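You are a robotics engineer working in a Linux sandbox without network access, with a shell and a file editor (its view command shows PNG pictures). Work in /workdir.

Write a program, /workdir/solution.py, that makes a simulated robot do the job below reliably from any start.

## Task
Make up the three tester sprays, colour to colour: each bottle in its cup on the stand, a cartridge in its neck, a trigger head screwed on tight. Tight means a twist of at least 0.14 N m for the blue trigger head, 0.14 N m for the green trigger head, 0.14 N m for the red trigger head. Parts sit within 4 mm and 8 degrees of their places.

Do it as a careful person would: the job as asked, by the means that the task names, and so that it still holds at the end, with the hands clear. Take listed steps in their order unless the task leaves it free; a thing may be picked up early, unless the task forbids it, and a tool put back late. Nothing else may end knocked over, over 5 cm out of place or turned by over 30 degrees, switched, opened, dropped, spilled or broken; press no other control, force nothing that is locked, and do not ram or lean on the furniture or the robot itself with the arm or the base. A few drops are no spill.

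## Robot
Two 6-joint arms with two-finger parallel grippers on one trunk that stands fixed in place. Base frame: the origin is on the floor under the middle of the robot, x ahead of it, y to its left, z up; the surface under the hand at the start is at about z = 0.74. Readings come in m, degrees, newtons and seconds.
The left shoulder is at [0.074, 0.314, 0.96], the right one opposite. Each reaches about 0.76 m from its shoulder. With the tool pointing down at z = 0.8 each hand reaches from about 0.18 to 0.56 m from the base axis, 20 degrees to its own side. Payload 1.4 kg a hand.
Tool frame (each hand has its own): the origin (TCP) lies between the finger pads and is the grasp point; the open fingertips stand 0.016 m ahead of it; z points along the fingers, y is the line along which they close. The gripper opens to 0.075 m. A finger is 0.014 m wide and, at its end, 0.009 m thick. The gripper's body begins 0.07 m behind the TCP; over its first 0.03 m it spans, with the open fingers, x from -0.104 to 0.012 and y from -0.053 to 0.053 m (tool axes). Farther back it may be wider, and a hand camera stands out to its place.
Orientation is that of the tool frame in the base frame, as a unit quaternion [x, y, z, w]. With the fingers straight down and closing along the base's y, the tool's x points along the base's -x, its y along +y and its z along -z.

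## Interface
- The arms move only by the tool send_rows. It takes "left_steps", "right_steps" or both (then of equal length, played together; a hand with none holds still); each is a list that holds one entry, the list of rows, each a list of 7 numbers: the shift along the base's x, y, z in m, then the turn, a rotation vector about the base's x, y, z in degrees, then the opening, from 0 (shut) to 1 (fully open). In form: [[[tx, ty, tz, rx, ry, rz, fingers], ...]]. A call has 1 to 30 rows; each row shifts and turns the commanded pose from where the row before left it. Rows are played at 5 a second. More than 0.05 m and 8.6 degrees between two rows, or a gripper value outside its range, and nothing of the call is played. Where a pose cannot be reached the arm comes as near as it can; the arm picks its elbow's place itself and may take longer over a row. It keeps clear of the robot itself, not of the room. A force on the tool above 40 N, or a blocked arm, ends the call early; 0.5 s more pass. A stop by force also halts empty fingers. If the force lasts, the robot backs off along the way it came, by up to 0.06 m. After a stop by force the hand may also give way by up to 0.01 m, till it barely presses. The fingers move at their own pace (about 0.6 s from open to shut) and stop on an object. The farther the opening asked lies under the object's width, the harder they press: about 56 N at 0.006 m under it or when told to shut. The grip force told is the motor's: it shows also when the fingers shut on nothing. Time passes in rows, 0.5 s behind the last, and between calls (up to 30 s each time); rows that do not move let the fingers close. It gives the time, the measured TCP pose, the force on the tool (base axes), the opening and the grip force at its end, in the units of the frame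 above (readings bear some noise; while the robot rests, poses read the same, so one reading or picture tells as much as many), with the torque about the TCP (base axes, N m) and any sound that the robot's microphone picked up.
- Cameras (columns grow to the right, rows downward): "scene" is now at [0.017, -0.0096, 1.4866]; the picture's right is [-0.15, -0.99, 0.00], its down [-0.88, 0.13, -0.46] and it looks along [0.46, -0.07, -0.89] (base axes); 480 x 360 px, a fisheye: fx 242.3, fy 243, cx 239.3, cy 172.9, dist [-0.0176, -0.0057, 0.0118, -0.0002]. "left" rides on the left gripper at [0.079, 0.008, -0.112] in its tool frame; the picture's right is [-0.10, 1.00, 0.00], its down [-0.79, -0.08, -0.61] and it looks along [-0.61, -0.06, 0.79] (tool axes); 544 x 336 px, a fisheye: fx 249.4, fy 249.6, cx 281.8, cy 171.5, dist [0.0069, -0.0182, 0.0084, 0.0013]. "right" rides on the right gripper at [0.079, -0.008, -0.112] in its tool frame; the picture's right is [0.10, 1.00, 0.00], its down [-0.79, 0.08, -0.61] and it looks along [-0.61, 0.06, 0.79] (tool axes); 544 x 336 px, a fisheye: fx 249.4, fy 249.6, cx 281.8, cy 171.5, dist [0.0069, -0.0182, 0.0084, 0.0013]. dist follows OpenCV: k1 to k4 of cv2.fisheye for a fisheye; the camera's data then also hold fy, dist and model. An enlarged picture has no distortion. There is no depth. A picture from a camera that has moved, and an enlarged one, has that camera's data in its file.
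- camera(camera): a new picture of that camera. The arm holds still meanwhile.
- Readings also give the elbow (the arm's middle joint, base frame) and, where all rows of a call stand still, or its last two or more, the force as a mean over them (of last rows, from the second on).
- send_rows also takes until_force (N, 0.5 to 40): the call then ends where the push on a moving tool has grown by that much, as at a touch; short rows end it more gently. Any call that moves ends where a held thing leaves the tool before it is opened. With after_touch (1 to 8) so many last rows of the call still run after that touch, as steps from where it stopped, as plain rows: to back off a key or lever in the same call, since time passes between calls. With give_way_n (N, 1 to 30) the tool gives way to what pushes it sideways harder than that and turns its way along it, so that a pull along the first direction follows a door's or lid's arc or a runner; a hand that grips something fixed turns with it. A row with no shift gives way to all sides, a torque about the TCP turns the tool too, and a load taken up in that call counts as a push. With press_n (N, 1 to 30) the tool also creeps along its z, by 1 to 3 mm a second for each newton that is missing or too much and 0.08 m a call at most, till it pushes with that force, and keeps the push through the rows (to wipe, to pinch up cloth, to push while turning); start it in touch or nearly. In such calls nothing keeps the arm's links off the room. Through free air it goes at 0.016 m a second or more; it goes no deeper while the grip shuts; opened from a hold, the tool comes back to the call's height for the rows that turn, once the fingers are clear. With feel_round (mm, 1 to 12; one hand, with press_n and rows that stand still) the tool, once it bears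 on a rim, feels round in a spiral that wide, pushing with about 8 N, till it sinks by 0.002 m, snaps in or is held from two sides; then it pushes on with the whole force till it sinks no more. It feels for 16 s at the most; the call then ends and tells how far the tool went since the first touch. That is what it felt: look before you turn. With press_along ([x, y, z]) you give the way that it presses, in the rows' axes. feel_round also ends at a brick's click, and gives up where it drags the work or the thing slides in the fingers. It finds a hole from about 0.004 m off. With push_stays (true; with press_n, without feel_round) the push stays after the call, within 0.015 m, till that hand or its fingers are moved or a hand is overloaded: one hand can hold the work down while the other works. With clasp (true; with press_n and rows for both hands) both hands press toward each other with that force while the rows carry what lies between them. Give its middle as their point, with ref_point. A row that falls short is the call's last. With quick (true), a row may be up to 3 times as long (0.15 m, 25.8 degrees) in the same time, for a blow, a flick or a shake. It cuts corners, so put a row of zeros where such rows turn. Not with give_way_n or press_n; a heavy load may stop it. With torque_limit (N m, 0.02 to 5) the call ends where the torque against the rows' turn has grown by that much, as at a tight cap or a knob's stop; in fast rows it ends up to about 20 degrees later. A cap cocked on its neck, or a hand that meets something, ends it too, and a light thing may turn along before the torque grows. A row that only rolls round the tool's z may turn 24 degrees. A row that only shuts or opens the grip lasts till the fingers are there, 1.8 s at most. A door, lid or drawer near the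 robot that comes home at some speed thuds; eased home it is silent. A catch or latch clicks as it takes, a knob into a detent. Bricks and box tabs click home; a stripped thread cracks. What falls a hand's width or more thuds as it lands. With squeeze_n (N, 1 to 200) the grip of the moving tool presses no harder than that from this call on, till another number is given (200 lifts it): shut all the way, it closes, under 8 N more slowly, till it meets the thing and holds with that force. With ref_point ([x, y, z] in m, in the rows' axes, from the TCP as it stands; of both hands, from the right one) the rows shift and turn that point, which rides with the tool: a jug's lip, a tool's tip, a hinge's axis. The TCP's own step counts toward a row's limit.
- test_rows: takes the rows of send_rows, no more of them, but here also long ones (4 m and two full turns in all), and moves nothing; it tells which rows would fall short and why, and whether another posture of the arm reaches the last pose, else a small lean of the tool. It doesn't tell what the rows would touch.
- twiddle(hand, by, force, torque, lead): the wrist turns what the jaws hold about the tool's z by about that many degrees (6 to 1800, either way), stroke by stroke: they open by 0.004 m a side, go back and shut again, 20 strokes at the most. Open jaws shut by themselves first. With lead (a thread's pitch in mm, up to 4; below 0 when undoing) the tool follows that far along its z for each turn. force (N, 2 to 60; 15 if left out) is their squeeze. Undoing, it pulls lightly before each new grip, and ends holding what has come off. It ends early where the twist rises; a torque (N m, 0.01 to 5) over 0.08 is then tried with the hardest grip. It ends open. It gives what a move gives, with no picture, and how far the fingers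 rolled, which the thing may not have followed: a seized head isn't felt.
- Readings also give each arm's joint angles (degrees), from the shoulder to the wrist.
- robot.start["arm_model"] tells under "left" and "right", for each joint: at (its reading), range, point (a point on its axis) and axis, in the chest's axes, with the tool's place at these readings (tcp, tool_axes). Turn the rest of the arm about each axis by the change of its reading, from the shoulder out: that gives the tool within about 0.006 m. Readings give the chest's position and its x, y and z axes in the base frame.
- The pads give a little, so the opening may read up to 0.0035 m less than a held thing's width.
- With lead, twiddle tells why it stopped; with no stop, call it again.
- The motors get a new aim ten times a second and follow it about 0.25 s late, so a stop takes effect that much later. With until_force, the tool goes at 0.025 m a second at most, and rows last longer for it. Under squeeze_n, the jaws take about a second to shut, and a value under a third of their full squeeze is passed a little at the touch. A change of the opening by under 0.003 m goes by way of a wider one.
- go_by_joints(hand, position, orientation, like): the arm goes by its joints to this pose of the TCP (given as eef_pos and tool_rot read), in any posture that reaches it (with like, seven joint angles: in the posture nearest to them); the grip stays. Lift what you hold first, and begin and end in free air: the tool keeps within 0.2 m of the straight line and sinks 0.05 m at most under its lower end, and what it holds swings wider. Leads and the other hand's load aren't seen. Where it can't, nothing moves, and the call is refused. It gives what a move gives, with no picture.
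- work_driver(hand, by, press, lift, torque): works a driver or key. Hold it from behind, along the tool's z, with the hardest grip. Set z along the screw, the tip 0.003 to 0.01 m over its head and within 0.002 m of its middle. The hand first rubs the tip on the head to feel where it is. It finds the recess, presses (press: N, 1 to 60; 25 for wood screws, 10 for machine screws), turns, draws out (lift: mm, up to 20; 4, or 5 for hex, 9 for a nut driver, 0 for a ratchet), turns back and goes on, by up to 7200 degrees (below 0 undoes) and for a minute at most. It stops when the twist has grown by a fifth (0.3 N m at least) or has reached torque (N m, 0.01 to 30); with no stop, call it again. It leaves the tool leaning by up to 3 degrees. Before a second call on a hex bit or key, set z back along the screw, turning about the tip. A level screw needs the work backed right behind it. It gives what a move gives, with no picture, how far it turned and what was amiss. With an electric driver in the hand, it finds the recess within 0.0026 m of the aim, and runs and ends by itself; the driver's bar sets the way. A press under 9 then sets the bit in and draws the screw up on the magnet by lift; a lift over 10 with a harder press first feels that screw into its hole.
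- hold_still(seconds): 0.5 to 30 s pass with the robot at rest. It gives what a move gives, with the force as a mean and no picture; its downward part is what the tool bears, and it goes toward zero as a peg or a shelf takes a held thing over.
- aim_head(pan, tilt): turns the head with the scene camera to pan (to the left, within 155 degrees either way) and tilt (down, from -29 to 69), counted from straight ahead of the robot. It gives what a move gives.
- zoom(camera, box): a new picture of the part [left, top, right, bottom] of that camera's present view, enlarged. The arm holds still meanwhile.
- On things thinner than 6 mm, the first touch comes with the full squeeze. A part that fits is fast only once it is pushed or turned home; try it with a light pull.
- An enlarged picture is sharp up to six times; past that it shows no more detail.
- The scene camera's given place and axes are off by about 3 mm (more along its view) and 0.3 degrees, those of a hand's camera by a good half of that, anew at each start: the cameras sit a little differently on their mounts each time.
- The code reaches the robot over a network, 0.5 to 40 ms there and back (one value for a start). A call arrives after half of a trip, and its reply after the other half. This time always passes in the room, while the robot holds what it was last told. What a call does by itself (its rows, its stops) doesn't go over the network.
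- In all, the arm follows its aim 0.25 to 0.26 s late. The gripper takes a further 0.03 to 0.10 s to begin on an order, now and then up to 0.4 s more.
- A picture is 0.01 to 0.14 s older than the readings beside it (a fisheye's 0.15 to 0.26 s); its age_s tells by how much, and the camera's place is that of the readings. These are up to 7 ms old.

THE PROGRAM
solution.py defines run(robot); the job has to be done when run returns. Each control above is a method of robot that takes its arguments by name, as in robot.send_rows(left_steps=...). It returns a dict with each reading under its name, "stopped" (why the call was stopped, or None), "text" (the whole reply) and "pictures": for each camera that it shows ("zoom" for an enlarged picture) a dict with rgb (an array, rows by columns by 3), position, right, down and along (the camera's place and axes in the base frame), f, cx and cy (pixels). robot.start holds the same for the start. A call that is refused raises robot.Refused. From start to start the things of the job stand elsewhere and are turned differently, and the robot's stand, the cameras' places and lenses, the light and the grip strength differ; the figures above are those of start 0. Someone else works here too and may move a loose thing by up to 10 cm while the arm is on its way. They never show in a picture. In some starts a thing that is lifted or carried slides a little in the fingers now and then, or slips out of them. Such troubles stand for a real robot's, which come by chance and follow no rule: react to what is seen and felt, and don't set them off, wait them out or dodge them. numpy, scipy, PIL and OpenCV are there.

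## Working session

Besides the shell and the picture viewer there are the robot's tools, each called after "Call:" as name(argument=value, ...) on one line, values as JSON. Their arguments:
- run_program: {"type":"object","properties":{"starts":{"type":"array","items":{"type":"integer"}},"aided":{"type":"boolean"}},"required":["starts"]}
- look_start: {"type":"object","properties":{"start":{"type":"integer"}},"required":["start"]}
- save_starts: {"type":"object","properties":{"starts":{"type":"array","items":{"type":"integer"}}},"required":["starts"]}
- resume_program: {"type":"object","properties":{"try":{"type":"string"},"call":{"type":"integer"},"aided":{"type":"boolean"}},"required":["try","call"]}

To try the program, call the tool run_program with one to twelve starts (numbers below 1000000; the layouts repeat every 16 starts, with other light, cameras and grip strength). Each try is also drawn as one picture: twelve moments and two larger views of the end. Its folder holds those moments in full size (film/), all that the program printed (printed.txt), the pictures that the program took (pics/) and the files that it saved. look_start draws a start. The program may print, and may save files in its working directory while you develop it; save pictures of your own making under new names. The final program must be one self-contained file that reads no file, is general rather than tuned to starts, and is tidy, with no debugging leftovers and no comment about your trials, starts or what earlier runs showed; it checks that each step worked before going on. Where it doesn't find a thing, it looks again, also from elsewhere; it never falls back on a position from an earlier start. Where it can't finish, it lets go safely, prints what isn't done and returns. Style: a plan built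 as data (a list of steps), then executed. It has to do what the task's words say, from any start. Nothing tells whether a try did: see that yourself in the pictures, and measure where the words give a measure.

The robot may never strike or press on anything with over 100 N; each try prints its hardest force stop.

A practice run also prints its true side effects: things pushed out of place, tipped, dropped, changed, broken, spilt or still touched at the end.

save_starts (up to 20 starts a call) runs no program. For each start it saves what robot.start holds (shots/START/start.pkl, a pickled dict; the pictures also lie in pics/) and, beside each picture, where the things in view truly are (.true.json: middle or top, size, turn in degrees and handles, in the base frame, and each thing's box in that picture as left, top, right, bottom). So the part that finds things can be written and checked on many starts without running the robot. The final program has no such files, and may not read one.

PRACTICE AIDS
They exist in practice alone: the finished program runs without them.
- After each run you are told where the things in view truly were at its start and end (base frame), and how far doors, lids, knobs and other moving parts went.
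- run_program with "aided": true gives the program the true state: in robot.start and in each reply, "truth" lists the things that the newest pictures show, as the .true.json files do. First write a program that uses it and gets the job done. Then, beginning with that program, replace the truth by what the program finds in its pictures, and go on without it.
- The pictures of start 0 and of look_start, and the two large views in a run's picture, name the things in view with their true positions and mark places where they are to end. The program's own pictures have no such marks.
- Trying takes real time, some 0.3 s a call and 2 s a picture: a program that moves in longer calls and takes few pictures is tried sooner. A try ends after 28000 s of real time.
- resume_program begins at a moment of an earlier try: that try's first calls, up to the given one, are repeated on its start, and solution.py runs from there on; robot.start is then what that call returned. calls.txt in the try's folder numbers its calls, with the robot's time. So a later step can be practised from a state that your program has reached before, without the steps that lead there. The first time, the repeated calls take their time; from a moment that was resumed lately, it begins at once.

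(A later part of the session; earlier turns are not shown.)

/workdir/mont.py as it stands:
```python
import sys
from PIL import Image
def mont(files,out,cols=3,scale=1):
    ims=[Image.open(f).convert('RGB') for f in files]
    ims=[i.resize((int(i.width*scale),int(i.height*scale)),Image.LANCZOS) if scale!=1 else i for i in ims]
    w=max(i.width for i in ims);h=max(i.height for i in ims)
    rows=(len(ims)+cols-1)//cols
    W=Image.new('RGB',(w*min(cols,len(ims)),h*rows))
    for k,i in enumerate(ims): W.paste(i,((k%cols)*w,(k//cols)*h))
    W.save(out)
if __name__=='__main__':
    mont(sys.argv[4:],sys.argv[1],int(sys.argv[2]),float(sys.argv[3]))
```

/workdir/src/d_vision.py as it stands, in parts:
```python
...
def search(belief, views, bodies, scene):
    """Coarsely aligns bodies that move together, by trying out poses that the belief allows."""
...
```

```bash
cd /workdir/src; cat mock.py t_mock.py t_real.py runmock.sh lib.py ed.py
```

```text
import json, glob, copy
class Mock:
    class Refused(Exception): pass
    def __init__(self, n, seed=0, events=None):
        self.start = pickle.load(open('/workdir/shots/%d/start.pkl' % n, 'rb'))
        self.rng = np.random.default_rng(seed + n); self.clock = 0; self.calls = 0; self.pics = 0; self.events = events or (lambda m: None)
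        T = {}
        for f in glob.glob('/workdir/shots/%d/**/*.true.json' % n, recursive=True):
            for x in json.load(open(f))['things']: T[x['name']] = x
        self.fix = {k: Body(k, fixture_shape(k)) for k in FIXTURES}
        for k, name in (('stand', 'tester stand'), ('rack', 'sprayer board')): self.fix[k].local = upright([*T[name]['centre'][:2], COUNTER], T[name]['yaw'])
        c = np.mean([T[c + ' tester bottle']['centre'] for c in COLOURS], 0); self.fix['board'].local = upright([c[0], c[1] - 0.038, COUNTER], -90)
        self.parts = {}
        for kind, (f, slots) in SLOTS.items():
            for i, c in enumerate(COLOURS):
                p = self.parts[kind, c] = Part(kind, c); p.anchor = self.fix[f]
                if kind != 'cup':
                    t = T[{'bottle': '%s tester bottle', 'cartridge': '%s cartridge', 'head': '%s trigger head'}[kind] % c]['centre']
                    i = np.argmin([np.linalg.norm(p.anchor.pose.apply(mm(*s))[:2] - t[:2]) for s in slots])
                p.local = Pose(p=mm(*slots[i]))
        self.arms = {}
        for side in ('left', 'right'):
            a = self.arms[side] = Body(side); a.chain = Chain(self.start['arm_model'][side]); a.q = np.array(self.start[side + '_joint angles'])[a.chain.moving]
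            a.cmd = a.chain.pose(a.q); a.qc = a.q.copy(); a.gap = 75.0; a.held = None; a.off = self.rng.normal(size=6) * 1.2; a.torque = 0
            a.mount = (Pose(p=[0, 0, 0.96]) @ a.chain.tool).inv() @ camera_pose(self.start['pictures'][side]); self.place(a)
        self.head = camera_pose(self.start['pictures']['scene']); self.warned = set(); self.rays = {}; self.pan = self.start['head pan, tilt']
    def place(self, a):
        a.link = np.clip(getattr(a, 'link', a.q), a.q - 1.3 * BACKLASH, a.q + 1.3 * BACKLASH)
        a.local = Pose(p=[0, 0, 0.96]) @ a.chain.pose(a.link + a.off); a.solids = hand_shape(a.gap)
    def reply(self, stopped=None):
        r = {'stopped': stopped, 'clock': round(self.clock, 1), 'pictures': {}, 'text': ''}
        for s, a in self.arms.items():
            q = np.zeros(7); q[a.chain.moving] = a.q
            r.update({s + '_eef_pos': list(a.chain.pose(a.q).p + [0, 0, 0.96]), s + '_joint angles': list(q.round(1)), s + '_finger_gap': a.gap * MM, s + '_force': [0, 0, 0], s + '_ft_torque': [0, 0, 0.12 + a.torque], s + '_grasp_force': 50.0 * (a.gap < 40)})
        return r
    def warn(self, *a):
        if a[:2] not in self.warned: self.warned.add(a[:2]); print('   MOCK', *a, 'at %.0f' % self.clock)
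    def holder(self, p): return self.parts[KINDS[p.kind].holder, p.colour]
    def grip(self, a, want):
        if a.held and want > a.gap + 1:
            p, a.held = a.held, None
            if p.anchor is a: self.settle(p)
        if a.held: return
        if want < 20:
            for p in self.parts.values():
                if p.kind == 'cup' or p.anchor in self.arms.values(): continue
                pad = np.array([a.pose.apply(mm(x, 0, z)) for x in (-6, 0, 6) for z in (0, 7, 14)])
                loc = p.pose.inv().apply(pad)
                inside = [s for s in p.solids if s.traced and s.distance(loc).min() < 1 * MM]
                if inside and not (p.kind != 'head' and any(q.anchor is p and q.kind == 'head' for q in self.parts.values())):
                    y = p.pose.R.T @ a.pose.R[:, 1]; want = max(np.ptp(s.corners @ y) for s in inside) / MM - 1.2
                    a.held = p
                    if p.kind == 'head' and p.anchor.name.endswith('bottle'):
                        if want < 33 or abs(a.pose.p[2] - p.pose.p[2]) > 0.04:
                            skew = wrap(p.pose.yaw - a.pose.heading, 180); want = 23; p.screwed += skew; p.local = p.local.turned(-skew, p.local.p)
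                    else:
                        loc = a.pose.inv() @ p.pose; off = loc.apply(mm(z=(p.pose.inv().apply(a.pose.p))[2] / MM))[1]
                        if abs(off) > 3 * MM: self.warn('off-centre grip', p.name, off / MM)
                        p.local = Pose(rot([0, self.rng.normal() * 1.5 * DEG, 0]), [0, -off, 0]) @ loc; p.anchor = a
                    break
        a.gap = max(want, 0)
    def settle(self, p):
        h = self.holder(p); loc = h.pose.inv() @ p.pose; k = KINDS[p.kind]
        if np.linalg.norm(loc.p[:2]) < 5 * MM and loc.p[2] / MM < k.seat + k.depth:
            p.anchor, p.local = h, upright(mm(z=k.seat), loc.yaw if p.kind != 'bottle' else np.clip(wrap(loc.yaw, 180), -5, 5)); return
        self.drop(p)
    def drop(self, p, where=None):
        P = p.pose; k = KINDS[p.kind]
        if where is None and P.lean < 6 and p.kind != 'head' and P.p[2] < COUNTER + 0.012:
            p.anchor, p.local = None, upright([*P.p[:2], COUNTER], P.yaw); print('   MOCK stood', p.name); return
        R = rot_z(self.rng.uniform(0, 360)) @ rot([90 * DEG, 0, 0]); r = {'bottle': 19.2, 'cartridge': 12.3, 'head': 18}[p.kind]
        xy = where if where is not None else P.p[:2]
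        p.anchor, p.local = None, Pose(R, [*xy, COUNTER + r * MM]); print('   MOCK dropped', p.name, p.local.p, 'axis', bearing(R[:, 2]))
    def send_rows(self, left_steps=None, right_steps=None, torque_limit=None, squeeze_n=None):
        self.calls += 1; self.clock += 0.6; stopped = None
        side, rows = ('left', left_steps[0]) if left_steps else ('right', right_steps[0]); a = self.arms[side]
        assert 1 <= len(rows) <= 30
        for row in rows:
            assert np.linalg.norm(row[:3]) <= 0.05 and np.linalg.norm(row[3:6]) <= 8.6, row
        for row in rows:
            self.clock += 0.2; a.cmd = a.cmd.moved(np.array(row[:6]) * np.repeat([1, DEG], 3))
            q, ok = a.chain.inverse([a.cmd], a.qc); a.qc = q[0]
            if not ok[0] or (a.qc < a.chain.limits[0] - .01).any() or (a.qc > a.chain.limits[1] + .01).any(): self.warn('unreachable', side, a.cmd.p)
            h0 = a.pose.heading; a.q = np.clip(a.q, a.qc - (JOINT_LAG[1] - BACKLASH) * 1.05, a.qc - (JOINT_LAG[0] + BACKLASH) * 0.95); self.place(a)
            if abs(row[6] * 75 - a.gap) > 3 and not (a.held and row[6] * 75 < a.gap): self.clock += 0.4 * (not any(row[:6])); self.grip(a, row[6] * 75); self.place(a)
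            p = a.held; a.torque = 0
            if p and p.anchor is a:
                h = self.holder(p); loc = h.pose.inv() @ p.pose; k = KINDS[p.kind]; tip = loc.apply(mm(z=k.tip)); z = loc.p[2] / MM - k.seat
                if k.depth - 8 < z < k.depth and 2.2 * k.slack * MM < np.linalg.norm(tip[:2]) < 0.03: self.warn('misses holder', p.name, tip[:2] / MM)
                if p.kind == 'head' and z < 1 and np.linalg.norm(tip[:2]) < 0.01: self.settle(p)
            elif p:
                d = h0 - a.pose.heading; d = min(d, 540 - p.screwed + 0.0); over = h0 - a.pose.heading - d; a.over = max(getattr(a, 'over', 0) + over, 0) if p.screwed + d >= 540 else 0
                p.screwed += d; p.local = upright(mm(z=THREAD_TOP - p.screwed / 120), p.local.yaw - d); a.torque = np.clip((p.screwed - 511) / 29, 0, 1) * 0.2 + 0.14 * a.over
                if a.torque > 1.2: self.warn('hard stop', p.name, a.torque)
                if torque_limit and a.torque > torque_limit: stopped = 'stopped: torque'; break
            balls = hand_balls(a.gap); c = a.pose.apply(balls[:, :3])
            if c[:, 2].min() < COUNTER + 0.004: self.warn('hand on counter', side)
            for b in [*self.fix.values(), *self.parts.values(), self.arms['left' if side == 'right' else 'right']]:
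                if b is p or np.linalg.norm(b.pose.p - a.pose.p) > 0.45: continue
                pts, rad = c, balls[:, 3]
                d = min((s.distance(b.pose.inv().apply(pts)) - rad).min() for s in b.solids)
                if d < -3 * MM and a.gap > 45 or d < -9 * MM: self.warn('hand touches', b.name, side, round(d / MM))
                if p and p.anchor is a and b is not self.holder(p) and b.anchor is not self.holder(p) and b is not self.holder(p).anchor and b.name != SLOTS[p.kind][0]:
                    pts = p.pose.apply(np.concatenate([s.corners[::3] for s in p.solids])); d = min(s.distance(b.pose.inv().apply(pts)).min() for s in b.solids)
                    if d < -2 * MM: self.warn(p.name + ' touches', b.name, round(d / MM))
            stopped = self.events(self)
            if stopped: break
        for a in self.arms.values() if stopped else (): a.cmd = a.chain.pose(a.q); a.qc = a.q.copy()
        return self.reply(stopped)
    def hold_still(self, seconds): self.clock += seconds; return self.reply()
    def aim_head(self, pan, tilt):
        self.clock += 1.1; pivot = self.head.p
        self.head = Pose(rot_z(pan) @ rot([0, (tilt - self.pan[1]) * DEG, 0]) @ rot_z(-self.pan[0]) @ self.head.R, pivot); self.pan = pan, tilt
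        return self.reply()
    def eye(self, cam):
        if cam == 'scene': return self.head, self.head
        a = self.arms[cam]; return a.pose @ a.mount, Pose(p=[0, 0, 0.96]) @ a.chain.pose(a.q) @ a.mount
    def unproject(self, P, uv):
        xy = (uv - [P['cx'] + PIXEL_CENTRE, P['cy'] + PIXEL_CENTRE]) / [P['f'], P.get('fy', P['f'])]; r = np.linalg.norm(xy, axis=-1) + 1e-9
        if 'dist' in P:
            th = r.copy(); k = P['dist']
            for _ in range(6): t2 = np.minimum(th, 1.4) ** 2; th = r / (1 + t2 * (k[0] + t2 * (k[1] + t2 * (k[2] + t2 * k[3]))))
        else: th = np.arctan(r)
        return np.concatenate([xy / r[..., None] * np.sin(th)[..., None], np.cos(th)[..., None]], -1)
    def render(self, P, w, h, true, told):
        self.pics += 1
        rays = self.unproject(P, np.stack(np.meshgrid(np.arange(w), np.arange(h)), -1).reshape(-1, 2).astype(float)) @ true.R.T
        depth = np.full(len(rays), np.inf); img = np.tile(np.float32(RGB['counter']), (len(rays), 1))
        for clear in (False, True):
            for b in [*self.fix.values(), *self.parts.values(), *self.arms.values()]:
                ss = [s for s in b.solids if s.clear == clear]
                if not ss: continue
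                pose = b.pose; e = pose.inv().apply(true.p); cs = np.concatenate([s.corners for s in ss]); c = cs.mean(0); rad = np.linalg.norm(cs - c, axis=1).max(); to = pose.apply(c) - true.p
                near = np.nonzero((to @ to - np.maximum(rays @ to, 0) ** 2 < rad ** 2))[0]; lr = rays[near] @ pose.R
                for s in ss:
                    d = s.depth(e, lr); m = d < depth[near]; i = near[m]; depth[i] = d[m]
                    img[i] = np.float32(RGB[s.colour]) if not clear else 0.85 * np.float32(RGB[s.colour]) + 0.15 * img[i]
        img = cv2.GaussianBlur(img.reshape(h, w, 3), (0, 0), 0.7) + self.rng.normal(size=(h, w, 3)) * 2
        return dict(P, rgb=np.clip(img, 0, 255).astype(np.uint8), position=told.p, right=told.R[:, 0], down=told.R[:, 1], along=told.R[:, 2])
    def camera(self, camera):
        P = self.start['pictures'][camera]; h, w = P['rgb'].shape[:2]
        return {'pictures': {camera: self.render(P, w, h, *self.eye(camera))}, 'text': ''}
    def zoom(self, camera, box):
        P = self.start['pictures'][camera]; l, t, r, b = box; true, told = self.eye(camera)
        h, w = P['rgb'].shape[:2]; assert 0 <= l < r <= w and 0 <= t < b <= h, box
        z = self.unproject(P, np.array([[l, (t + b) / 2], [r, (t + b) / 2], [(l + r) / 2, t], [(l + r) / 2, b]], float)); z = z[:, :2] / z[:, 2:]
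        f = 400 / np.ptp(z, axis=0).max(); c = 200 - f * (z.min(0) + z.max(0)) / 2
        return {'pictures': {'zoom': self.render({'f': f, 'cx': c[0], 'cy': c[1]}, 400, 400, true, told)}, 'text': ''}
    def verdict(self):
        bad = [p.name for p in self.parts.values() if p.kind != 'cup' and (p.anchor is not self.holder(p) or p.kind == 'head' and p.screwed < 535)]
        print('VERDICT', bad or 'ok', 'clock %.0f calls %d pics %d' % (self.clock, self.calls, self.pics))
import sys
exec(open('/workdir/src/lib.py').read()); exec(open('/workdir/src/mock.py').read())
exec(compile(open('/workdir/src/'+sys.argv[1]).read(), sys.argv[1], 'exec'))
DEV['save'] = False
for n in sys.argv[2:]:
    print('=== layout', n); m = Mock(int(n)); run(m); m.verdict()
# runs the built solution.py on the mock, as the real runner does
import runpy,sys
exec(open('/workdir/src/lib.py').read()); exec(open('/workdir/src/mock.py').read())
os.makedirs('/tmp/real',exist_ok=True); os.chdir('/tmp/real'); open('notes.txt','w')
m=Mock(int(sys.argv[1])); runpy.run_path('/workdir/solution.py')['run'](m); m.verdict()
#!/bin/bash
# runmock.sh x_file layouts...
export OMP_NUM_THREADS=1 OPENBLAS_NUM_THREADS=1; x=$1; shift; cd /workdir/src
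echo "$@" | tr ' ' '\n' | xargs -P2 -I{} sh -c "python3 t_mock.py $x {} > /tmp/m{}.txt 2>&1"
for n in "$@"; do grep -v creep /tmp/m$n.txt | cut -c1-150 | grep -E "${PAT:-===|False|MOCK|TROUBLE|VERD|route|Error|line }" | tail -42; done
import glob
for _f in sorted(glob.glob('/workdir/src/[a-z]_*.py')):
    if not _f.split('/')[-1].startswith(('x_','t_')): exec(compile(open(_f).read(), _f, 'exec'))
exec(compile(open('/workdir/src/devkit.py').read(), 'devkit', 'exec'))
def sub(f,a,b,n=1):
    s=open(f).read(); assert s.count(a)>=1,(f,a); open(f,'w').write(s.replace(a,b) if n==0 else s.replace(a,b,n))
def between(f,a,b,new):
    s=open(f).read(); i=s.index(a); j=s.index(b,i) if b else len(s); open(f,'w').write(s[:i]+new+s[j:])
```

```bash
cd /workdir/runs/019_start1009; sed -n 452,470p notes.txt | grep look; ls pics | tail -30 | tr '\n' ' '
```

```text
    look 100 left [] 1759s
    look 101 left [] 1767s
    look 102 left+rightZ [rac:35 rhea:100] 1791s
403_left.json 403_left.png 404_zoom.json 404_zoom.png 410_left.json 410_left.png 411_zoom.json 411_zoom.png 418_left.json 418_left.png 419_zoom.json 419_zoom.png 422_right.json 422_right.png 430_right.json 430_right.png 437_right.json 437_right.png 445_right.json 445_right.png 452_right.json 452_right.png 458_right.json 458_right.png 459_zoom.json 459_zoom.png 462_left.json 462_left.png 463_right.json 463_right.png 
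```

```bash
cd /workdir/runs/019_start1009; python3 /workdir/mont.py /tmp/a.png 2 1.5 look100.jpg look101.jpg look102.jpg
```

```text
(no output)
```

View /tmp/a.png

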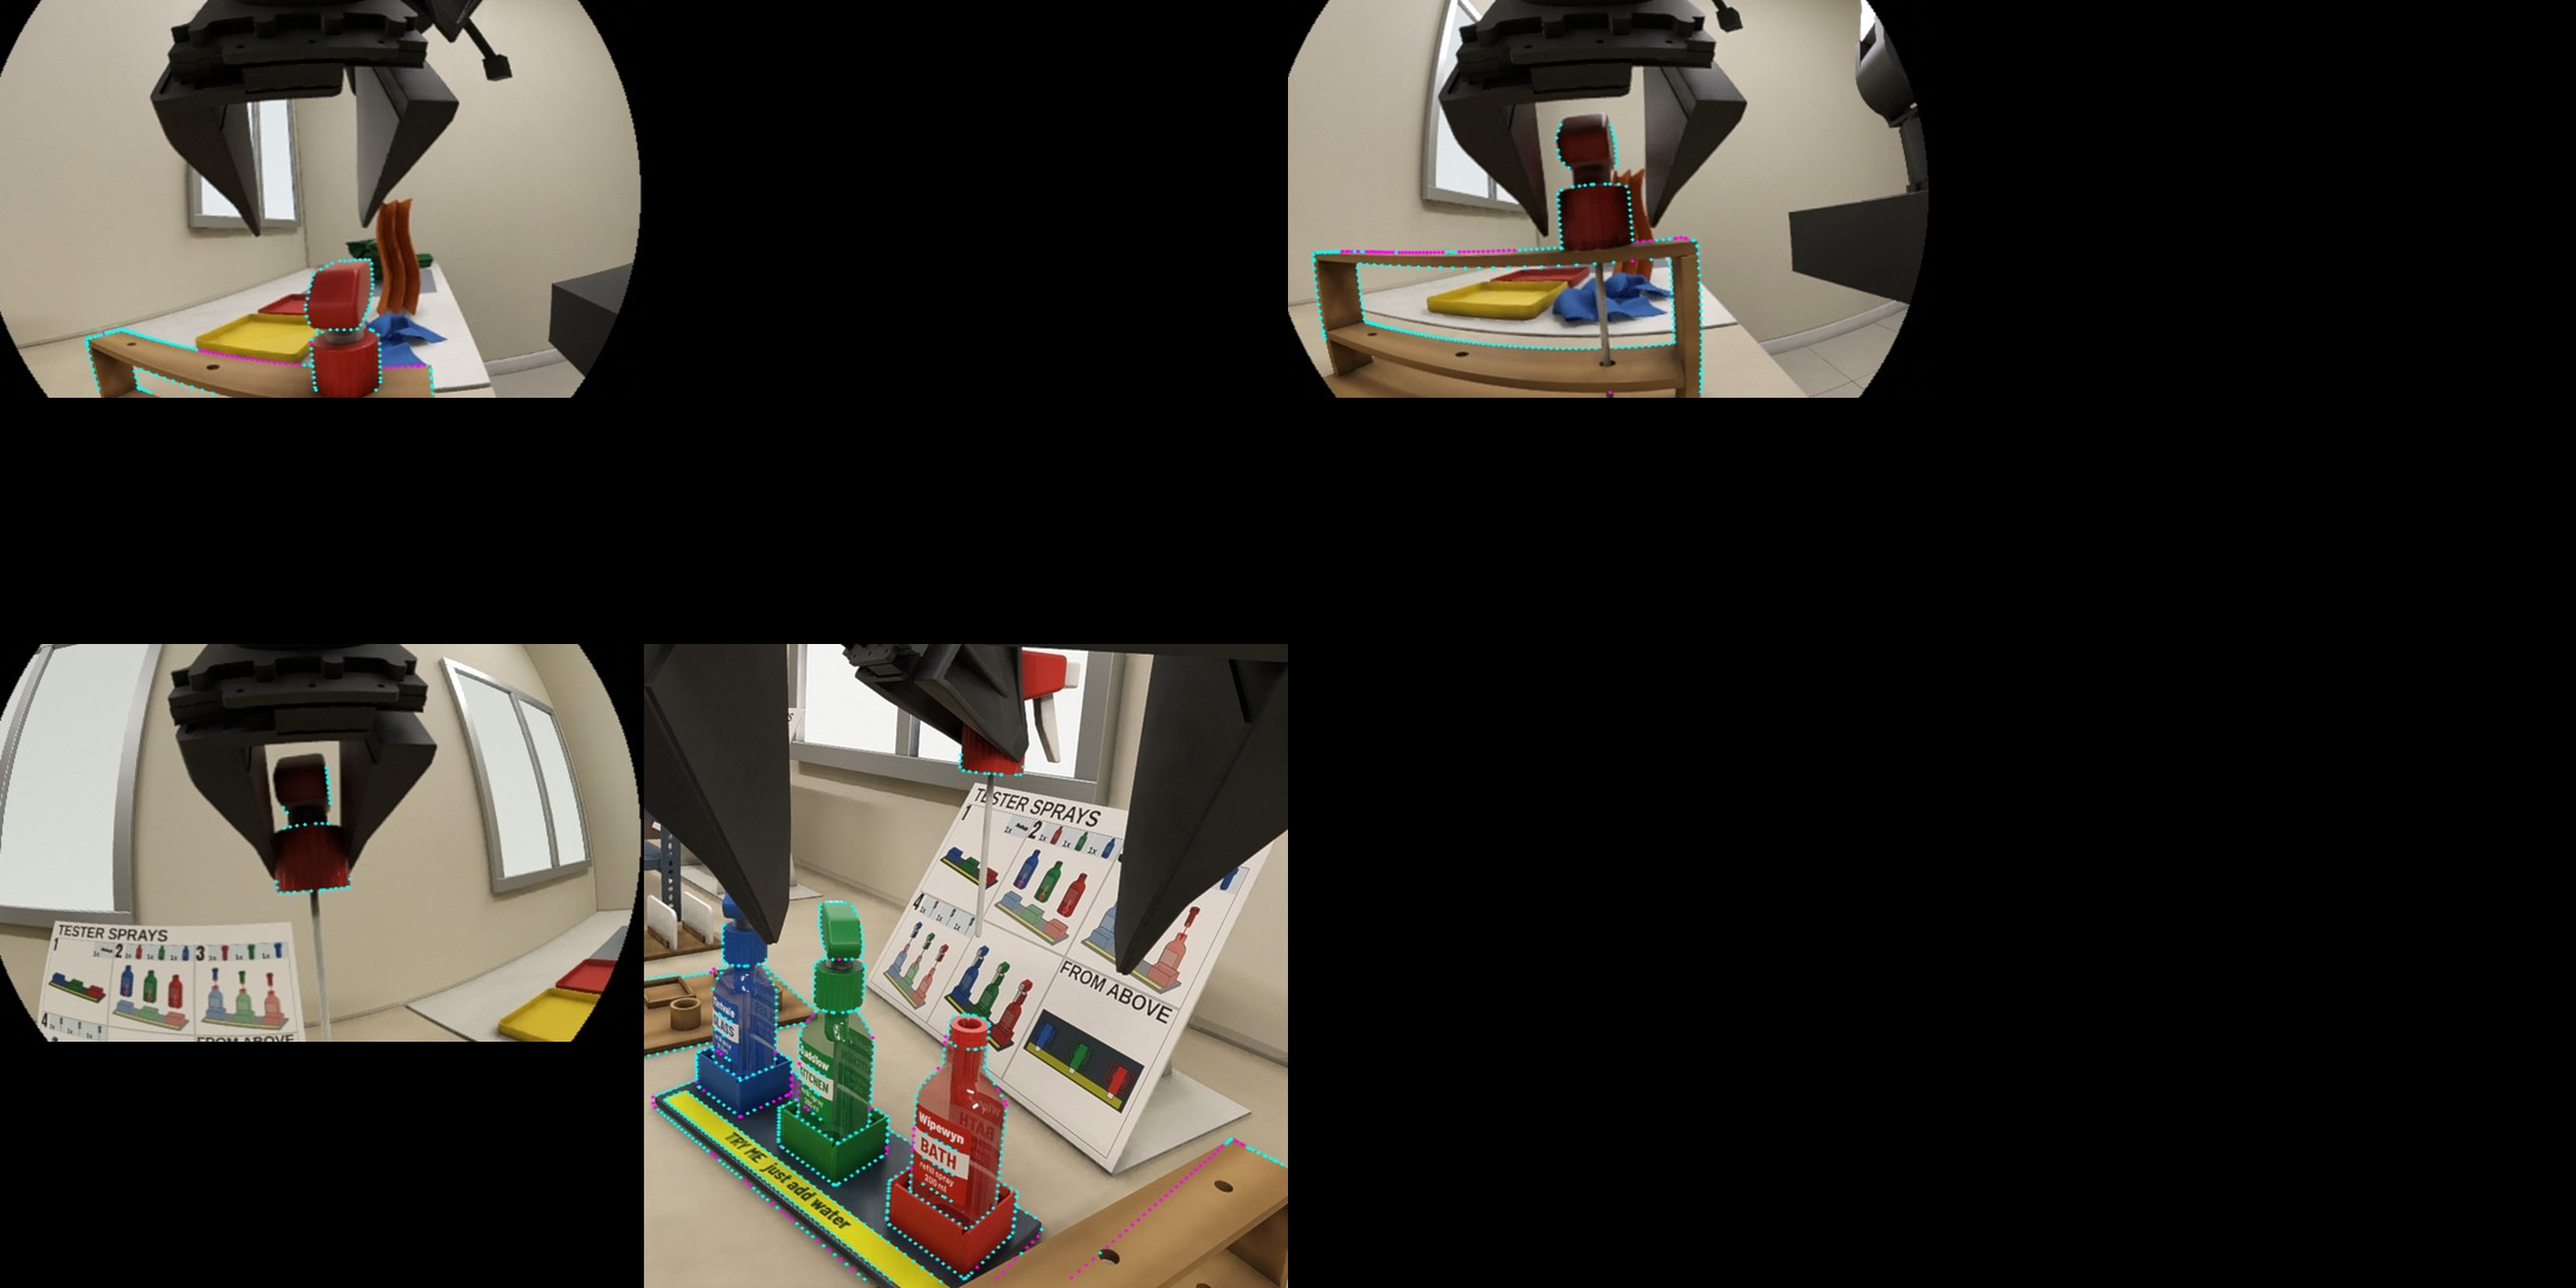

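```bash
cd /workdir/src; grep -n -A22 "grip blue cartridge" ../runs/019_start1005/notes.txt | grep -v "look\|confirm" | head -18 | cut -c1-170; grep -n "TROUBLE\|MOVED" ../runs/019_start1005/notes.txt | cut -c1-150; cat > t_grips.py <<'EOF'
import sys,re,glob,numpy as np
np.set_printoptions(precision=1,suppress=True,linewidth=200)
D={}
for f in sorted(glob.glob('/workdir/runs/%s_start*/notes.txt'%sys.argv[1])):
    kind=None
    for l in open(f):
        w=l.split()
        if w[0]=='STEP': kind=(w[2],w[4])
        m=re.search(r'\[([^\]]*)\]',l)
        if l.startswith('    at grip'): D.setdefault(('grip',)+kind,[]).append(np.array(m.group(1).split(),float))
        if w[0]=='sink': D.setdefault(('sink',w[1][:4])+kind[1:],[]).append(np.array(m.group(1).split(),float))
        if w[0]=='lift': D.setdefault(('lift',w[1])+kind[1:],[]).append(np.array(m.group(1).split(),float))
        if w[0]=='turned': D.setdefault(('turned',)+kind,[]).append(np.r_[np.array(m.group(1).split(),float),0,0,0])
for k,v in sorted(D.items()):
    v=np.array(v); print(k,len(v),'xy',np.percentile(np.hypot(v[:,0],v[:,1]),[50,90,100]),'z',np.percentile(v[:,2],[0,10,50,90,100]),'tilt',np.percentile(np.hypot(v[:,3],v[:,4]),[50,90,100]))
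EOF
python3 t_grips.py 019
```

```text
262:    grip blue cartridge left [23.99  0.   25.  ]
265-    part moved by [-2.3   0.63 -0.45 -0.02 -0.32  0.28] [-3.9 -1.   0.3] dyaw 0 lean 0.6/0
268-    part moved by [ 2.53  0.46  0.18  0.    0.39 -0.08] [-3.9 -1.   0.3] dyaw 0 lean 0.6/0
269-         creep [ 0.89 -3.01 -0.65 -0.32 -0.01 -0.39]
270-         creep [ 1.58 -3.41  2.35 -0.4  -0.35 -0.33]
271-         creep [-1.09 -2.77  1.74 -0.41  0.34 -0.3 ]
272-         creep [-1.39 -2.97  1.72 -0.41  0.42 -0.32]
273-    at grip [-0.21  3.07 -4.15  0.42 -0.33  0.32]
274-    gap 23.8 [ 0.19  3.08 -4.23  0.34 -0.36  0.31] 53.1 [-3.9 -3.  -0.7] dyaw 0 lean 0.6/3
281-    slid [ 0.   -0.33 -0.53  0.3  -0.2  -0.1 ] gap 23.7 [-3.4  0.6  0.6] dyaw -0 lean 1.0/3
282-         creep [-0.7  -2.14 -1.59  0.1   0.12 -0.73]
283-         creep [ 0.69  0.28  1.66 -0.17 -0.24  0.17]
284-         creep [ 0.46  0.79  1.64 -0.06 -0.2   0.21]
81:    MOVED green tester bottle [0.55, 0.353, 0.816] -90.0 -> [0.552, 0.355, 0.816] -90.0
371:    TROUBLE transfer the blue cartridge does not go into the blue bottle
504:    TROUBLE transfer the blue cartridge does not go into the blue bottle
614:    TROUBLE transfer the blue cartridge does not go into the blue bottle
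737:    TROUBLE transfer the blue cartridge does not go into the blue bottle
738:    MOVED blue cartridge [0.366, 0.362, 0.777] -91.0 -> [0.367, 0.361, 0.774] -91.0
('grip', 'tighten', 'head') 144 xy [1.4 2.6 5.1] z [-2.9  0.1  1.3  2.5  3.9] tilt [0.3 0.5 1.1]
('grip', 'transfer', 'bottle') 35 xy [0.9 1.4 3.8] z [-3.3 -2.1 -0.3  1.1  2.3] tilt [0.3 0.7 3.6]
('grip', 'transfer', 'cartridge') 34 xy [ 1.2  3.6 27.8] z [-6.  -2.1  0.5  2.3 25.5] tilt [ 0.4  0.6 22.2]
('grip', 'transfer', 'head') 32 xy [0.9 1.7 5.1] z [-3.5 -2.4 -0.4  1.3  2.8] tilt [0.3 0.6 3. ]
('sink', '-1.5', 'bottle') 48 xy [1.1 3.2 7.3] z [-0.5  0.8  1.7 23.4 25.1] tilt [0.2 1.9 4.1]
('sink', '-1.5', 'cartridge') 43 xy [1.9 4.7 7.1] z [-0.   1.4  2.9  7.7 11.7] tilt [0.4 1.3 2. ]
('sink', '-1.5', 'head') 33 xy [1.5 3.2 4.2] z [-0.8 -0.3  0.6  1.7 12.4] tilt [0.3 0.7 2. ]
('sink', '106', 'head') 35 xy [0.7 1.8 8.5] z [-6.9 -4.3 -0.9  2.4 12. ] tilt [0.3 0.9 2.7]
('sink', '134', 'head') 3 xy [1.8 3.2 3.5] z [-0.2  0.2  1.7  3.1  3.5] tilt [0.2 1.1 1.3]
('sink', '18.7', 'bottle') 49 xy [0.6 1.1 3.3] z [-2.4  0.1  1.9  5.7  7.4] tilt [0.2 0.4 1.4]
('sink', '28.5', 'cartridge') 48 xy [1.  2.5 9.6] z [-3.1 -0.3  1.1  6.7 13.1] tilt [0.2 0.7 2.6]
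('sink', '46.7', 'bottle') 15 xy [1.5 3.4 3.8] z [-5.3 -4.5 -2.3  7.3  9.9] tilt [0.8 1.9 2.4]
('sink', '56.5', 'cartridge') 17 xy [1.2 2.1 2.4] z [0.4 0.6 2.4 3.3 3.6] tilt [0.4 0.6 0.8]
('turned', 'tighten', 'head') 144 xy [ 1.6  3.7 15.6] z [-17.6   0.    1.6   3.3  34.4] tilt [0. 0. 0.]
('turned', 'transfer', 'head') 32 xy [2.1 3.2 6.3] z [0.1 1.2 2.4 4.  5.1] tilt [0. 0. 0.]
```

```bash
cd /workdir/runs; for s in 1000 1001 1003 1006 1007 1008 1010 1011; do grep " try " 019_start$s/notes.txt | awk '{for(i=1;i<=NF;i++) if($i=="match") printf "%s:%s ", substr($2,1,2), $(i+1)}'; echo; done; grep " try " 019_start1005/notes.txt | cut -c1-70 | head -40; grep -h "turned" 019_start10*/notes.txt | grep -E "\-1[0-9]\.[0-9]+ ?\] \["
```

```text
st:0.86 st:0.49 bo:0.93 bo:0.51 ra:0.99 ra:0.83 
st:0.76 st:0.42 bo:0.91 bo:0.53 ra:0.97 ra:0.80 
st:0.86 st:0.48 bo:0.93 bo:0.51 ra:0.98 ra:0.83 
st:0.85 st:0.45 bo:0.94 bo:0.52 ra:0.84 ra:0.99 
st:0.87 st:0.44 bo:0.89 bo:0.50 ra:0.81 ra:0.96 
st:0.84 st:0.45 bo:0.92 bo:0.52 ra:0.81 ra:0.99 
st:0.77 st:0.44 bo:0.93 bo:0.51 ra:0.98 ra:0.83 
st:0.87 st:0.49 bo:0.94 bo:0.53 ra:0.98 ra:0.82 
    try stand [431.29  38.92 740.  ] yaw -86 match 0.84 [-7.7 -2.1  0.
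    try stand [440.76  38.82 740.  ] yaw 94 match 0.53 [ 1.8 -2.2  0.4
    try board [453.9  313.07 740.  ] yaw -90 match 0.91 
    try board [453.91 311.37 740.  ] yaw 90 match 0.50 
    try rack [ 429.97 -258.33  740.01] yaw -87 match 0.99 [-7.  -1.3  
    try rack [ 430.06 -258.64  740.01] yaw 93 match 0.80 [-6.9 -1.6  0
    try stand [433.28  40.79 740.25] yaw -86 match 0.85 [-5.7 -0.2  0.
    try stand [432.85  40.73 740.  ] yaw -86 match 0.85 [-6.2 -0.3  0.
    try stand [452.33  36.28 740.  ] yaw 94 match 0.44 [13.3 -4.7  0.4
    try board [454.65 315.65 739.83] yaw -90 match 0.99 
    try board [ 426.32 -283.01  740.  ] yaw -87 match 0.61 
    try board [453.62 315.41 739.99] yaw 90 match 0.98 
    try board [453.66 315.36 739.99] yaw -90 match 0.99 
    try board [450.37 133.56 740.  ] yaw 4 match 0.33 
    try rack [ 431.3  -257.77  739.92] yaw -87 match 0.99 [-5.7 -0.8 -
    try rack [ 431.81 -256.73  740.  ] yaw -87 match 0.99 [-5.2  0.3  
    try rack [ 432.38 -256.81  740.  ] yaw 93 match 0.71 [-4.6  0.2  0
    try stand [433.27  40.95 740.14] yaw -86 match 0.85 [-5.7 -0.1  0.
    try stand [431.64  40.84 740.  ] yaw -86 match 0.84 [-7.4 -0.2  0.
    try stand [452.74  36.62 740.  ] yaw 94 match 0.43 [13.7 -4.4  0.4
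    try stand [440.96  41.05 740.  ] yaw -86 match 0.83 [2.  0.  0.4] 
    try board [454.89 316.13 739.92] yaw -90 match 0.98 
    try board [ 426.37 -282.78  740.  ] yaw -87 match 0.61 
    try board [454.33 315.58 739.99] yaw 90 match 0.98 
    try board [454.37 315.49 739.99] yaw -90 match 0.99 
    try board [452.89 134.48 740.  ] yaw 4 match 0.33 
    try rack [ 431.44 -257.66  739.86] yaw -87 match 0.99 [-5.6 -0.7 -
    try rack [ 431.89 -256.67  740.  ] yaw -87 match 0.99 [-5.1  0.3  
    try rack [ 432.55 -256.75  740.  ] yaw 93 match 0.72 [-4.5  0.2  0
    try stand [432.63  41.9  740.3 ] yaw -86 match 0.85 [-6.4  0.9  0.
    try stand [430.71  41.48 740.  ] yaw -86 match 0.85 [-8.3  0.5  0.
    try stand [451.42  37.19 740.  ] yaw 94 match 0.43 [12.4 -3.8  0.4
    try stand [440.23  41.45 740.  ] yaw -86 match 0.84 [1.2 0.4 0.4] 
    try board [454.71 316.65 739.89] yaw -90 match 0.99 
    try board [ 425.97 -282.04  740.  ] yaw -87 match 0.60 
    try board [454.4  316.04 740.  ] yaw 90 match 0.99 
    try board [454.45 316.13 739.99] yaw -90 match 0.99 
    try board [450.33 136.3  740.  ] yaw 4 match 0.31 
    try rack [ 431.12 -257.4   739.94] yaw -87 match 0.99 [-5.9 -0.4 -
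    try rack [ 431.64 -256.51  740.  ] yaw -87 match 0.99 [-5.4  0.5 -
    turned 34 of 35, all 79 0 [ -5.09   4.   -17.62] [-0.9, -1.8, -0.6] 0.11
    turned 49 of 50, all 443 0 [ -6.32   4.34 -12.18] [0.2, -1.8, 0.4] 0.1
```

```bash
cd /workdir/runs; python3 - <<'EOF'
import glob,re,numpy as np
for f in sorted(glob.glob('01[59]_start*/notes.txt')):
    if '1002' in f: continue
    for l in open(f):
        if 'STEP' in l: step=' '.join(l.split()[1:5])
        if l.startswith('    slid'):
            v=np.array(re.search(r'\[([^\]]*)\]',l).group(1).split(),float)
            if np.abs(v[:3]).max()>2.5 or np.abs(v[3:]).max()>3: print(f[:13],step,l.strip()[:130])
        if 'MOVED' in l: print(f[:13],step,l.strip()[:130])
EOF
```

```text
015_start1/no 4 transfer green cartridge MOVED bottle board [0.445, 0.316, 0.756] -96.0 -> [0.448, 0.317, 0.756] -96.0
015_start12/n 0 transfer red bottle MOVED red tester bottle [0.37, 0.353, 0.816] -90.0 -> [0.372, 0.356, 0.816] -90.0
015_start12/n 1 transfer green bottle MOVED green tester bottle [0.55, 0.353, 0.816] -90.0 -> [0.552, 0.355, 0.816] -91.0
015_start12/n 1 transfer green bottle slid [-3.85  0.8   2.53 -0.84 -2.32 -0.57] gap 25.4 [-2.9  4.1  0.5] dyaw -9 lean 3.1/1
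015_start12/n 1 transfer green bottle slid [ 3.62 -1.44 -7.55  0.42  3.34 -0.46] gap 25.4 [0.8 2.2 5.5] dyaw -7 lean 2.8/5
015_start12/n 1 transfer green bottle slid [ 2.96 -0.12 -1.88  0.05  1.75 -0.04] gap 25.4 [-4.   2.1  3.9] dyaw -7 lean 1.5/2
015_start12/n 1 transfer green bottle slid [ 0.12  1.75  2.7  -0.75 -0.95  0.22] gap 25.4 [-3.7  3.4  1.8] dyaw -6 lean 1.6/1
015_start15/n 3 transfer red cartridge slid [-1.53 -0.31  3.55  0.21 -0.18 -0.09] gap 23.2 [ 7.8  0.1 -9.1] dyaw -0 lean 0.6/1
015_start15/n 3 transfer red cartridge slid [ 3.15  0.33 -3.82 -0.28  2.73  0.08] gap 23.2 [ 7.2 -1.2 -0.6] dyaw 0 lean 1.0/1
015_start2/no 8 transfer green head slid [ 2.68  0.04 -2.06  0.    1.55 -0.07] gap 33.6 [-3.3  1.3  0.8] dyaw -1 lean 1.5/0
015_start5/no 0 transfer red bottle slid [ 3.66 -1.54 -2.06  0.4   1.13 -0.62] gap 25.1 [-3.9 -3.7 -1.2] dyaw -10 lean 1.3/0
015_start5/no 0 transfer red bottle slid [-3.84  0.63  0.15 -0.48 -2.59 -0.4 ] gap 25.0 [-5.  -0.3  1.2] dyaw -9 lean 2.2/1
015_start6/no 8 transfer green head MOVED green trigger head [0.452, -0.273, 0.836] -8.0 -> [0.456, -0.273, 0.837] -9.0
019_start1000 2 transfer blue bottle slid [ 2.67 -0.65 -0.09  0.37  0.51 -0.07] gap 25.4 [ 0.6 -1.9  0.7] dyaw -0 lean 0.7/1
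019_start1001 6 transfer blue head slid [ 2.74  0.12 -1.85  0.11  1.54 -0.36] gap 33.8 [ 1.7 -1.3 -0.3] dyaw 0 lean 3.7/3
019_start1004 0 transfer red bottle slid [ 3.    0.12 -2.43 -0.22  1.57 -0.16] gap 25.4 [ 0.8  2.  -2.5] dyaw -7 lean 2.7/4
019_start1004 0 transfer red bottle slid [ 3.54  0.08 -3.04 -0.13  1.87 -0.07] gap 25.4 [1.1 0.6 0.3] dyaw -8 lean 2.9/4
019_start1004 0 transfer red bottle slid [ 10.18   0.67 -11.72  -0.46   7.08  -0.15] gap 25.4 [ 2.5 -3.3  1.7] dyaw -7 lean 6.9/8
019_start1004 0 transfer red bottle slid [ 3.77  0.06 -6.22 -0.28  2.4  -0.27] gap 25.4 [-0.2  1.8  0.8] dyaw -7 lean 2.9/5
019_start1004 0 transfer red bottle slid [ 2.51  0.04 -3.23 -0.05  1.64 -0.02] gap 25.4 [ 0.6  1.8 -0.4] dyaw -7 lean 2.3/4
019_start1004 0 transfer red bottle slid [ 4.   -0.02 -6.43 -0.11  4.18 -0.06] gap 25.4 [ 1.9 -1.   0.7] dyaw -7 lean 4.7/6
019_start1004 0 transfer red bottle slid [ 3.83 -0.27 -7.72 -0.14  3.54 -0.21] gap 25.4 [1.  1.3 0.8] dyaw -6 lean 4.3/5
019_start1004 0 transfer red bottle slid [  4.78   0.14 -12.33  -0.19   5.82  -0.03] gap 25.4 [1.9 1.  0.7] dyaw -6 lean 6.5/8
019_start1004 0 transfer red bottle slid [  3.81  -0.1  -13.7   -0.06   6.63  -0.04] gap 25.1 [1.3 1.4 0.3] dyaw -7 lean 7.3/8
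019_start1004 4 transfer green cartridge MOVED green cartridge [0.37, 0.265, 0.774] -90.0 -> [0.367, 0.267, 0.775] -94.0
019_start1005 1 transfer green bottle MOVED green tester bottle [0.55, 0.353, 0.816] -90.0 -> [0.552, 0.355, 0.816] -90.0
019_start1005 5 transfer blue cartridge slid [-2.47  0.14 -2.79 -0.04 -0.87  0.11] gap 23.7 [-3.8  2.1  5.1] dyaw 0 lean 1.5/1
019_start1005 5 transfer blue cartridge slid [ 1.31 -0.01  3.6   0.03  0.32  0.06] gap 23.7 [-6.   1.2 -0.8] dyaw -1 lean 0.6/1
019_start1005 5 transfer blue cartridge MOVED blue cartridge [0.366, 0.362, 0.777] -91.0 -> [0.367, 0.361, 0.774] -91.0
019_start1006 2 transfer blue bottle slid [ 3.77 -0.03  3.75  0.11  0.17  0.25] gap 24.9 [-3.8  0.5  0.1] dyaw 3 lean 0.6/0
019_start1006 3 transfer red cartridge MOVED red cartridge [0.46, 0.265, 0.774] -90.0 -> [0.462, 0.267, 0.775] -87.0
019_start1008 6 transfer blue head slid [ 1.66  0.05 -2.72 -0.03  0.61 -0.12] gap 33.7 [-1.7 -1.5 -1.1] dyaw 1 lean 1.1/2
019_start1009 5 transfer blue cartridge slid [ 7.19  0.31 -3.82 -0.36  8.    0.07] gap 23.7 [ 3.6 -2.3  0.5] dyaw -2 lean 7.7/9
019_start1009 10 transfer red head MOVED sprayer board [0.434, -0.279, 0.796] -88.0 -> [0.436, -0.26, 0.796] -95.0
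019_start1010 5 transfer blue cartridge slid [ 6.57  0.24 -3.52 -0.35  7.01  0.14] gap 23.7 [-3.7  0.4  1.1] dyaw -2 lean 6.7/8
```

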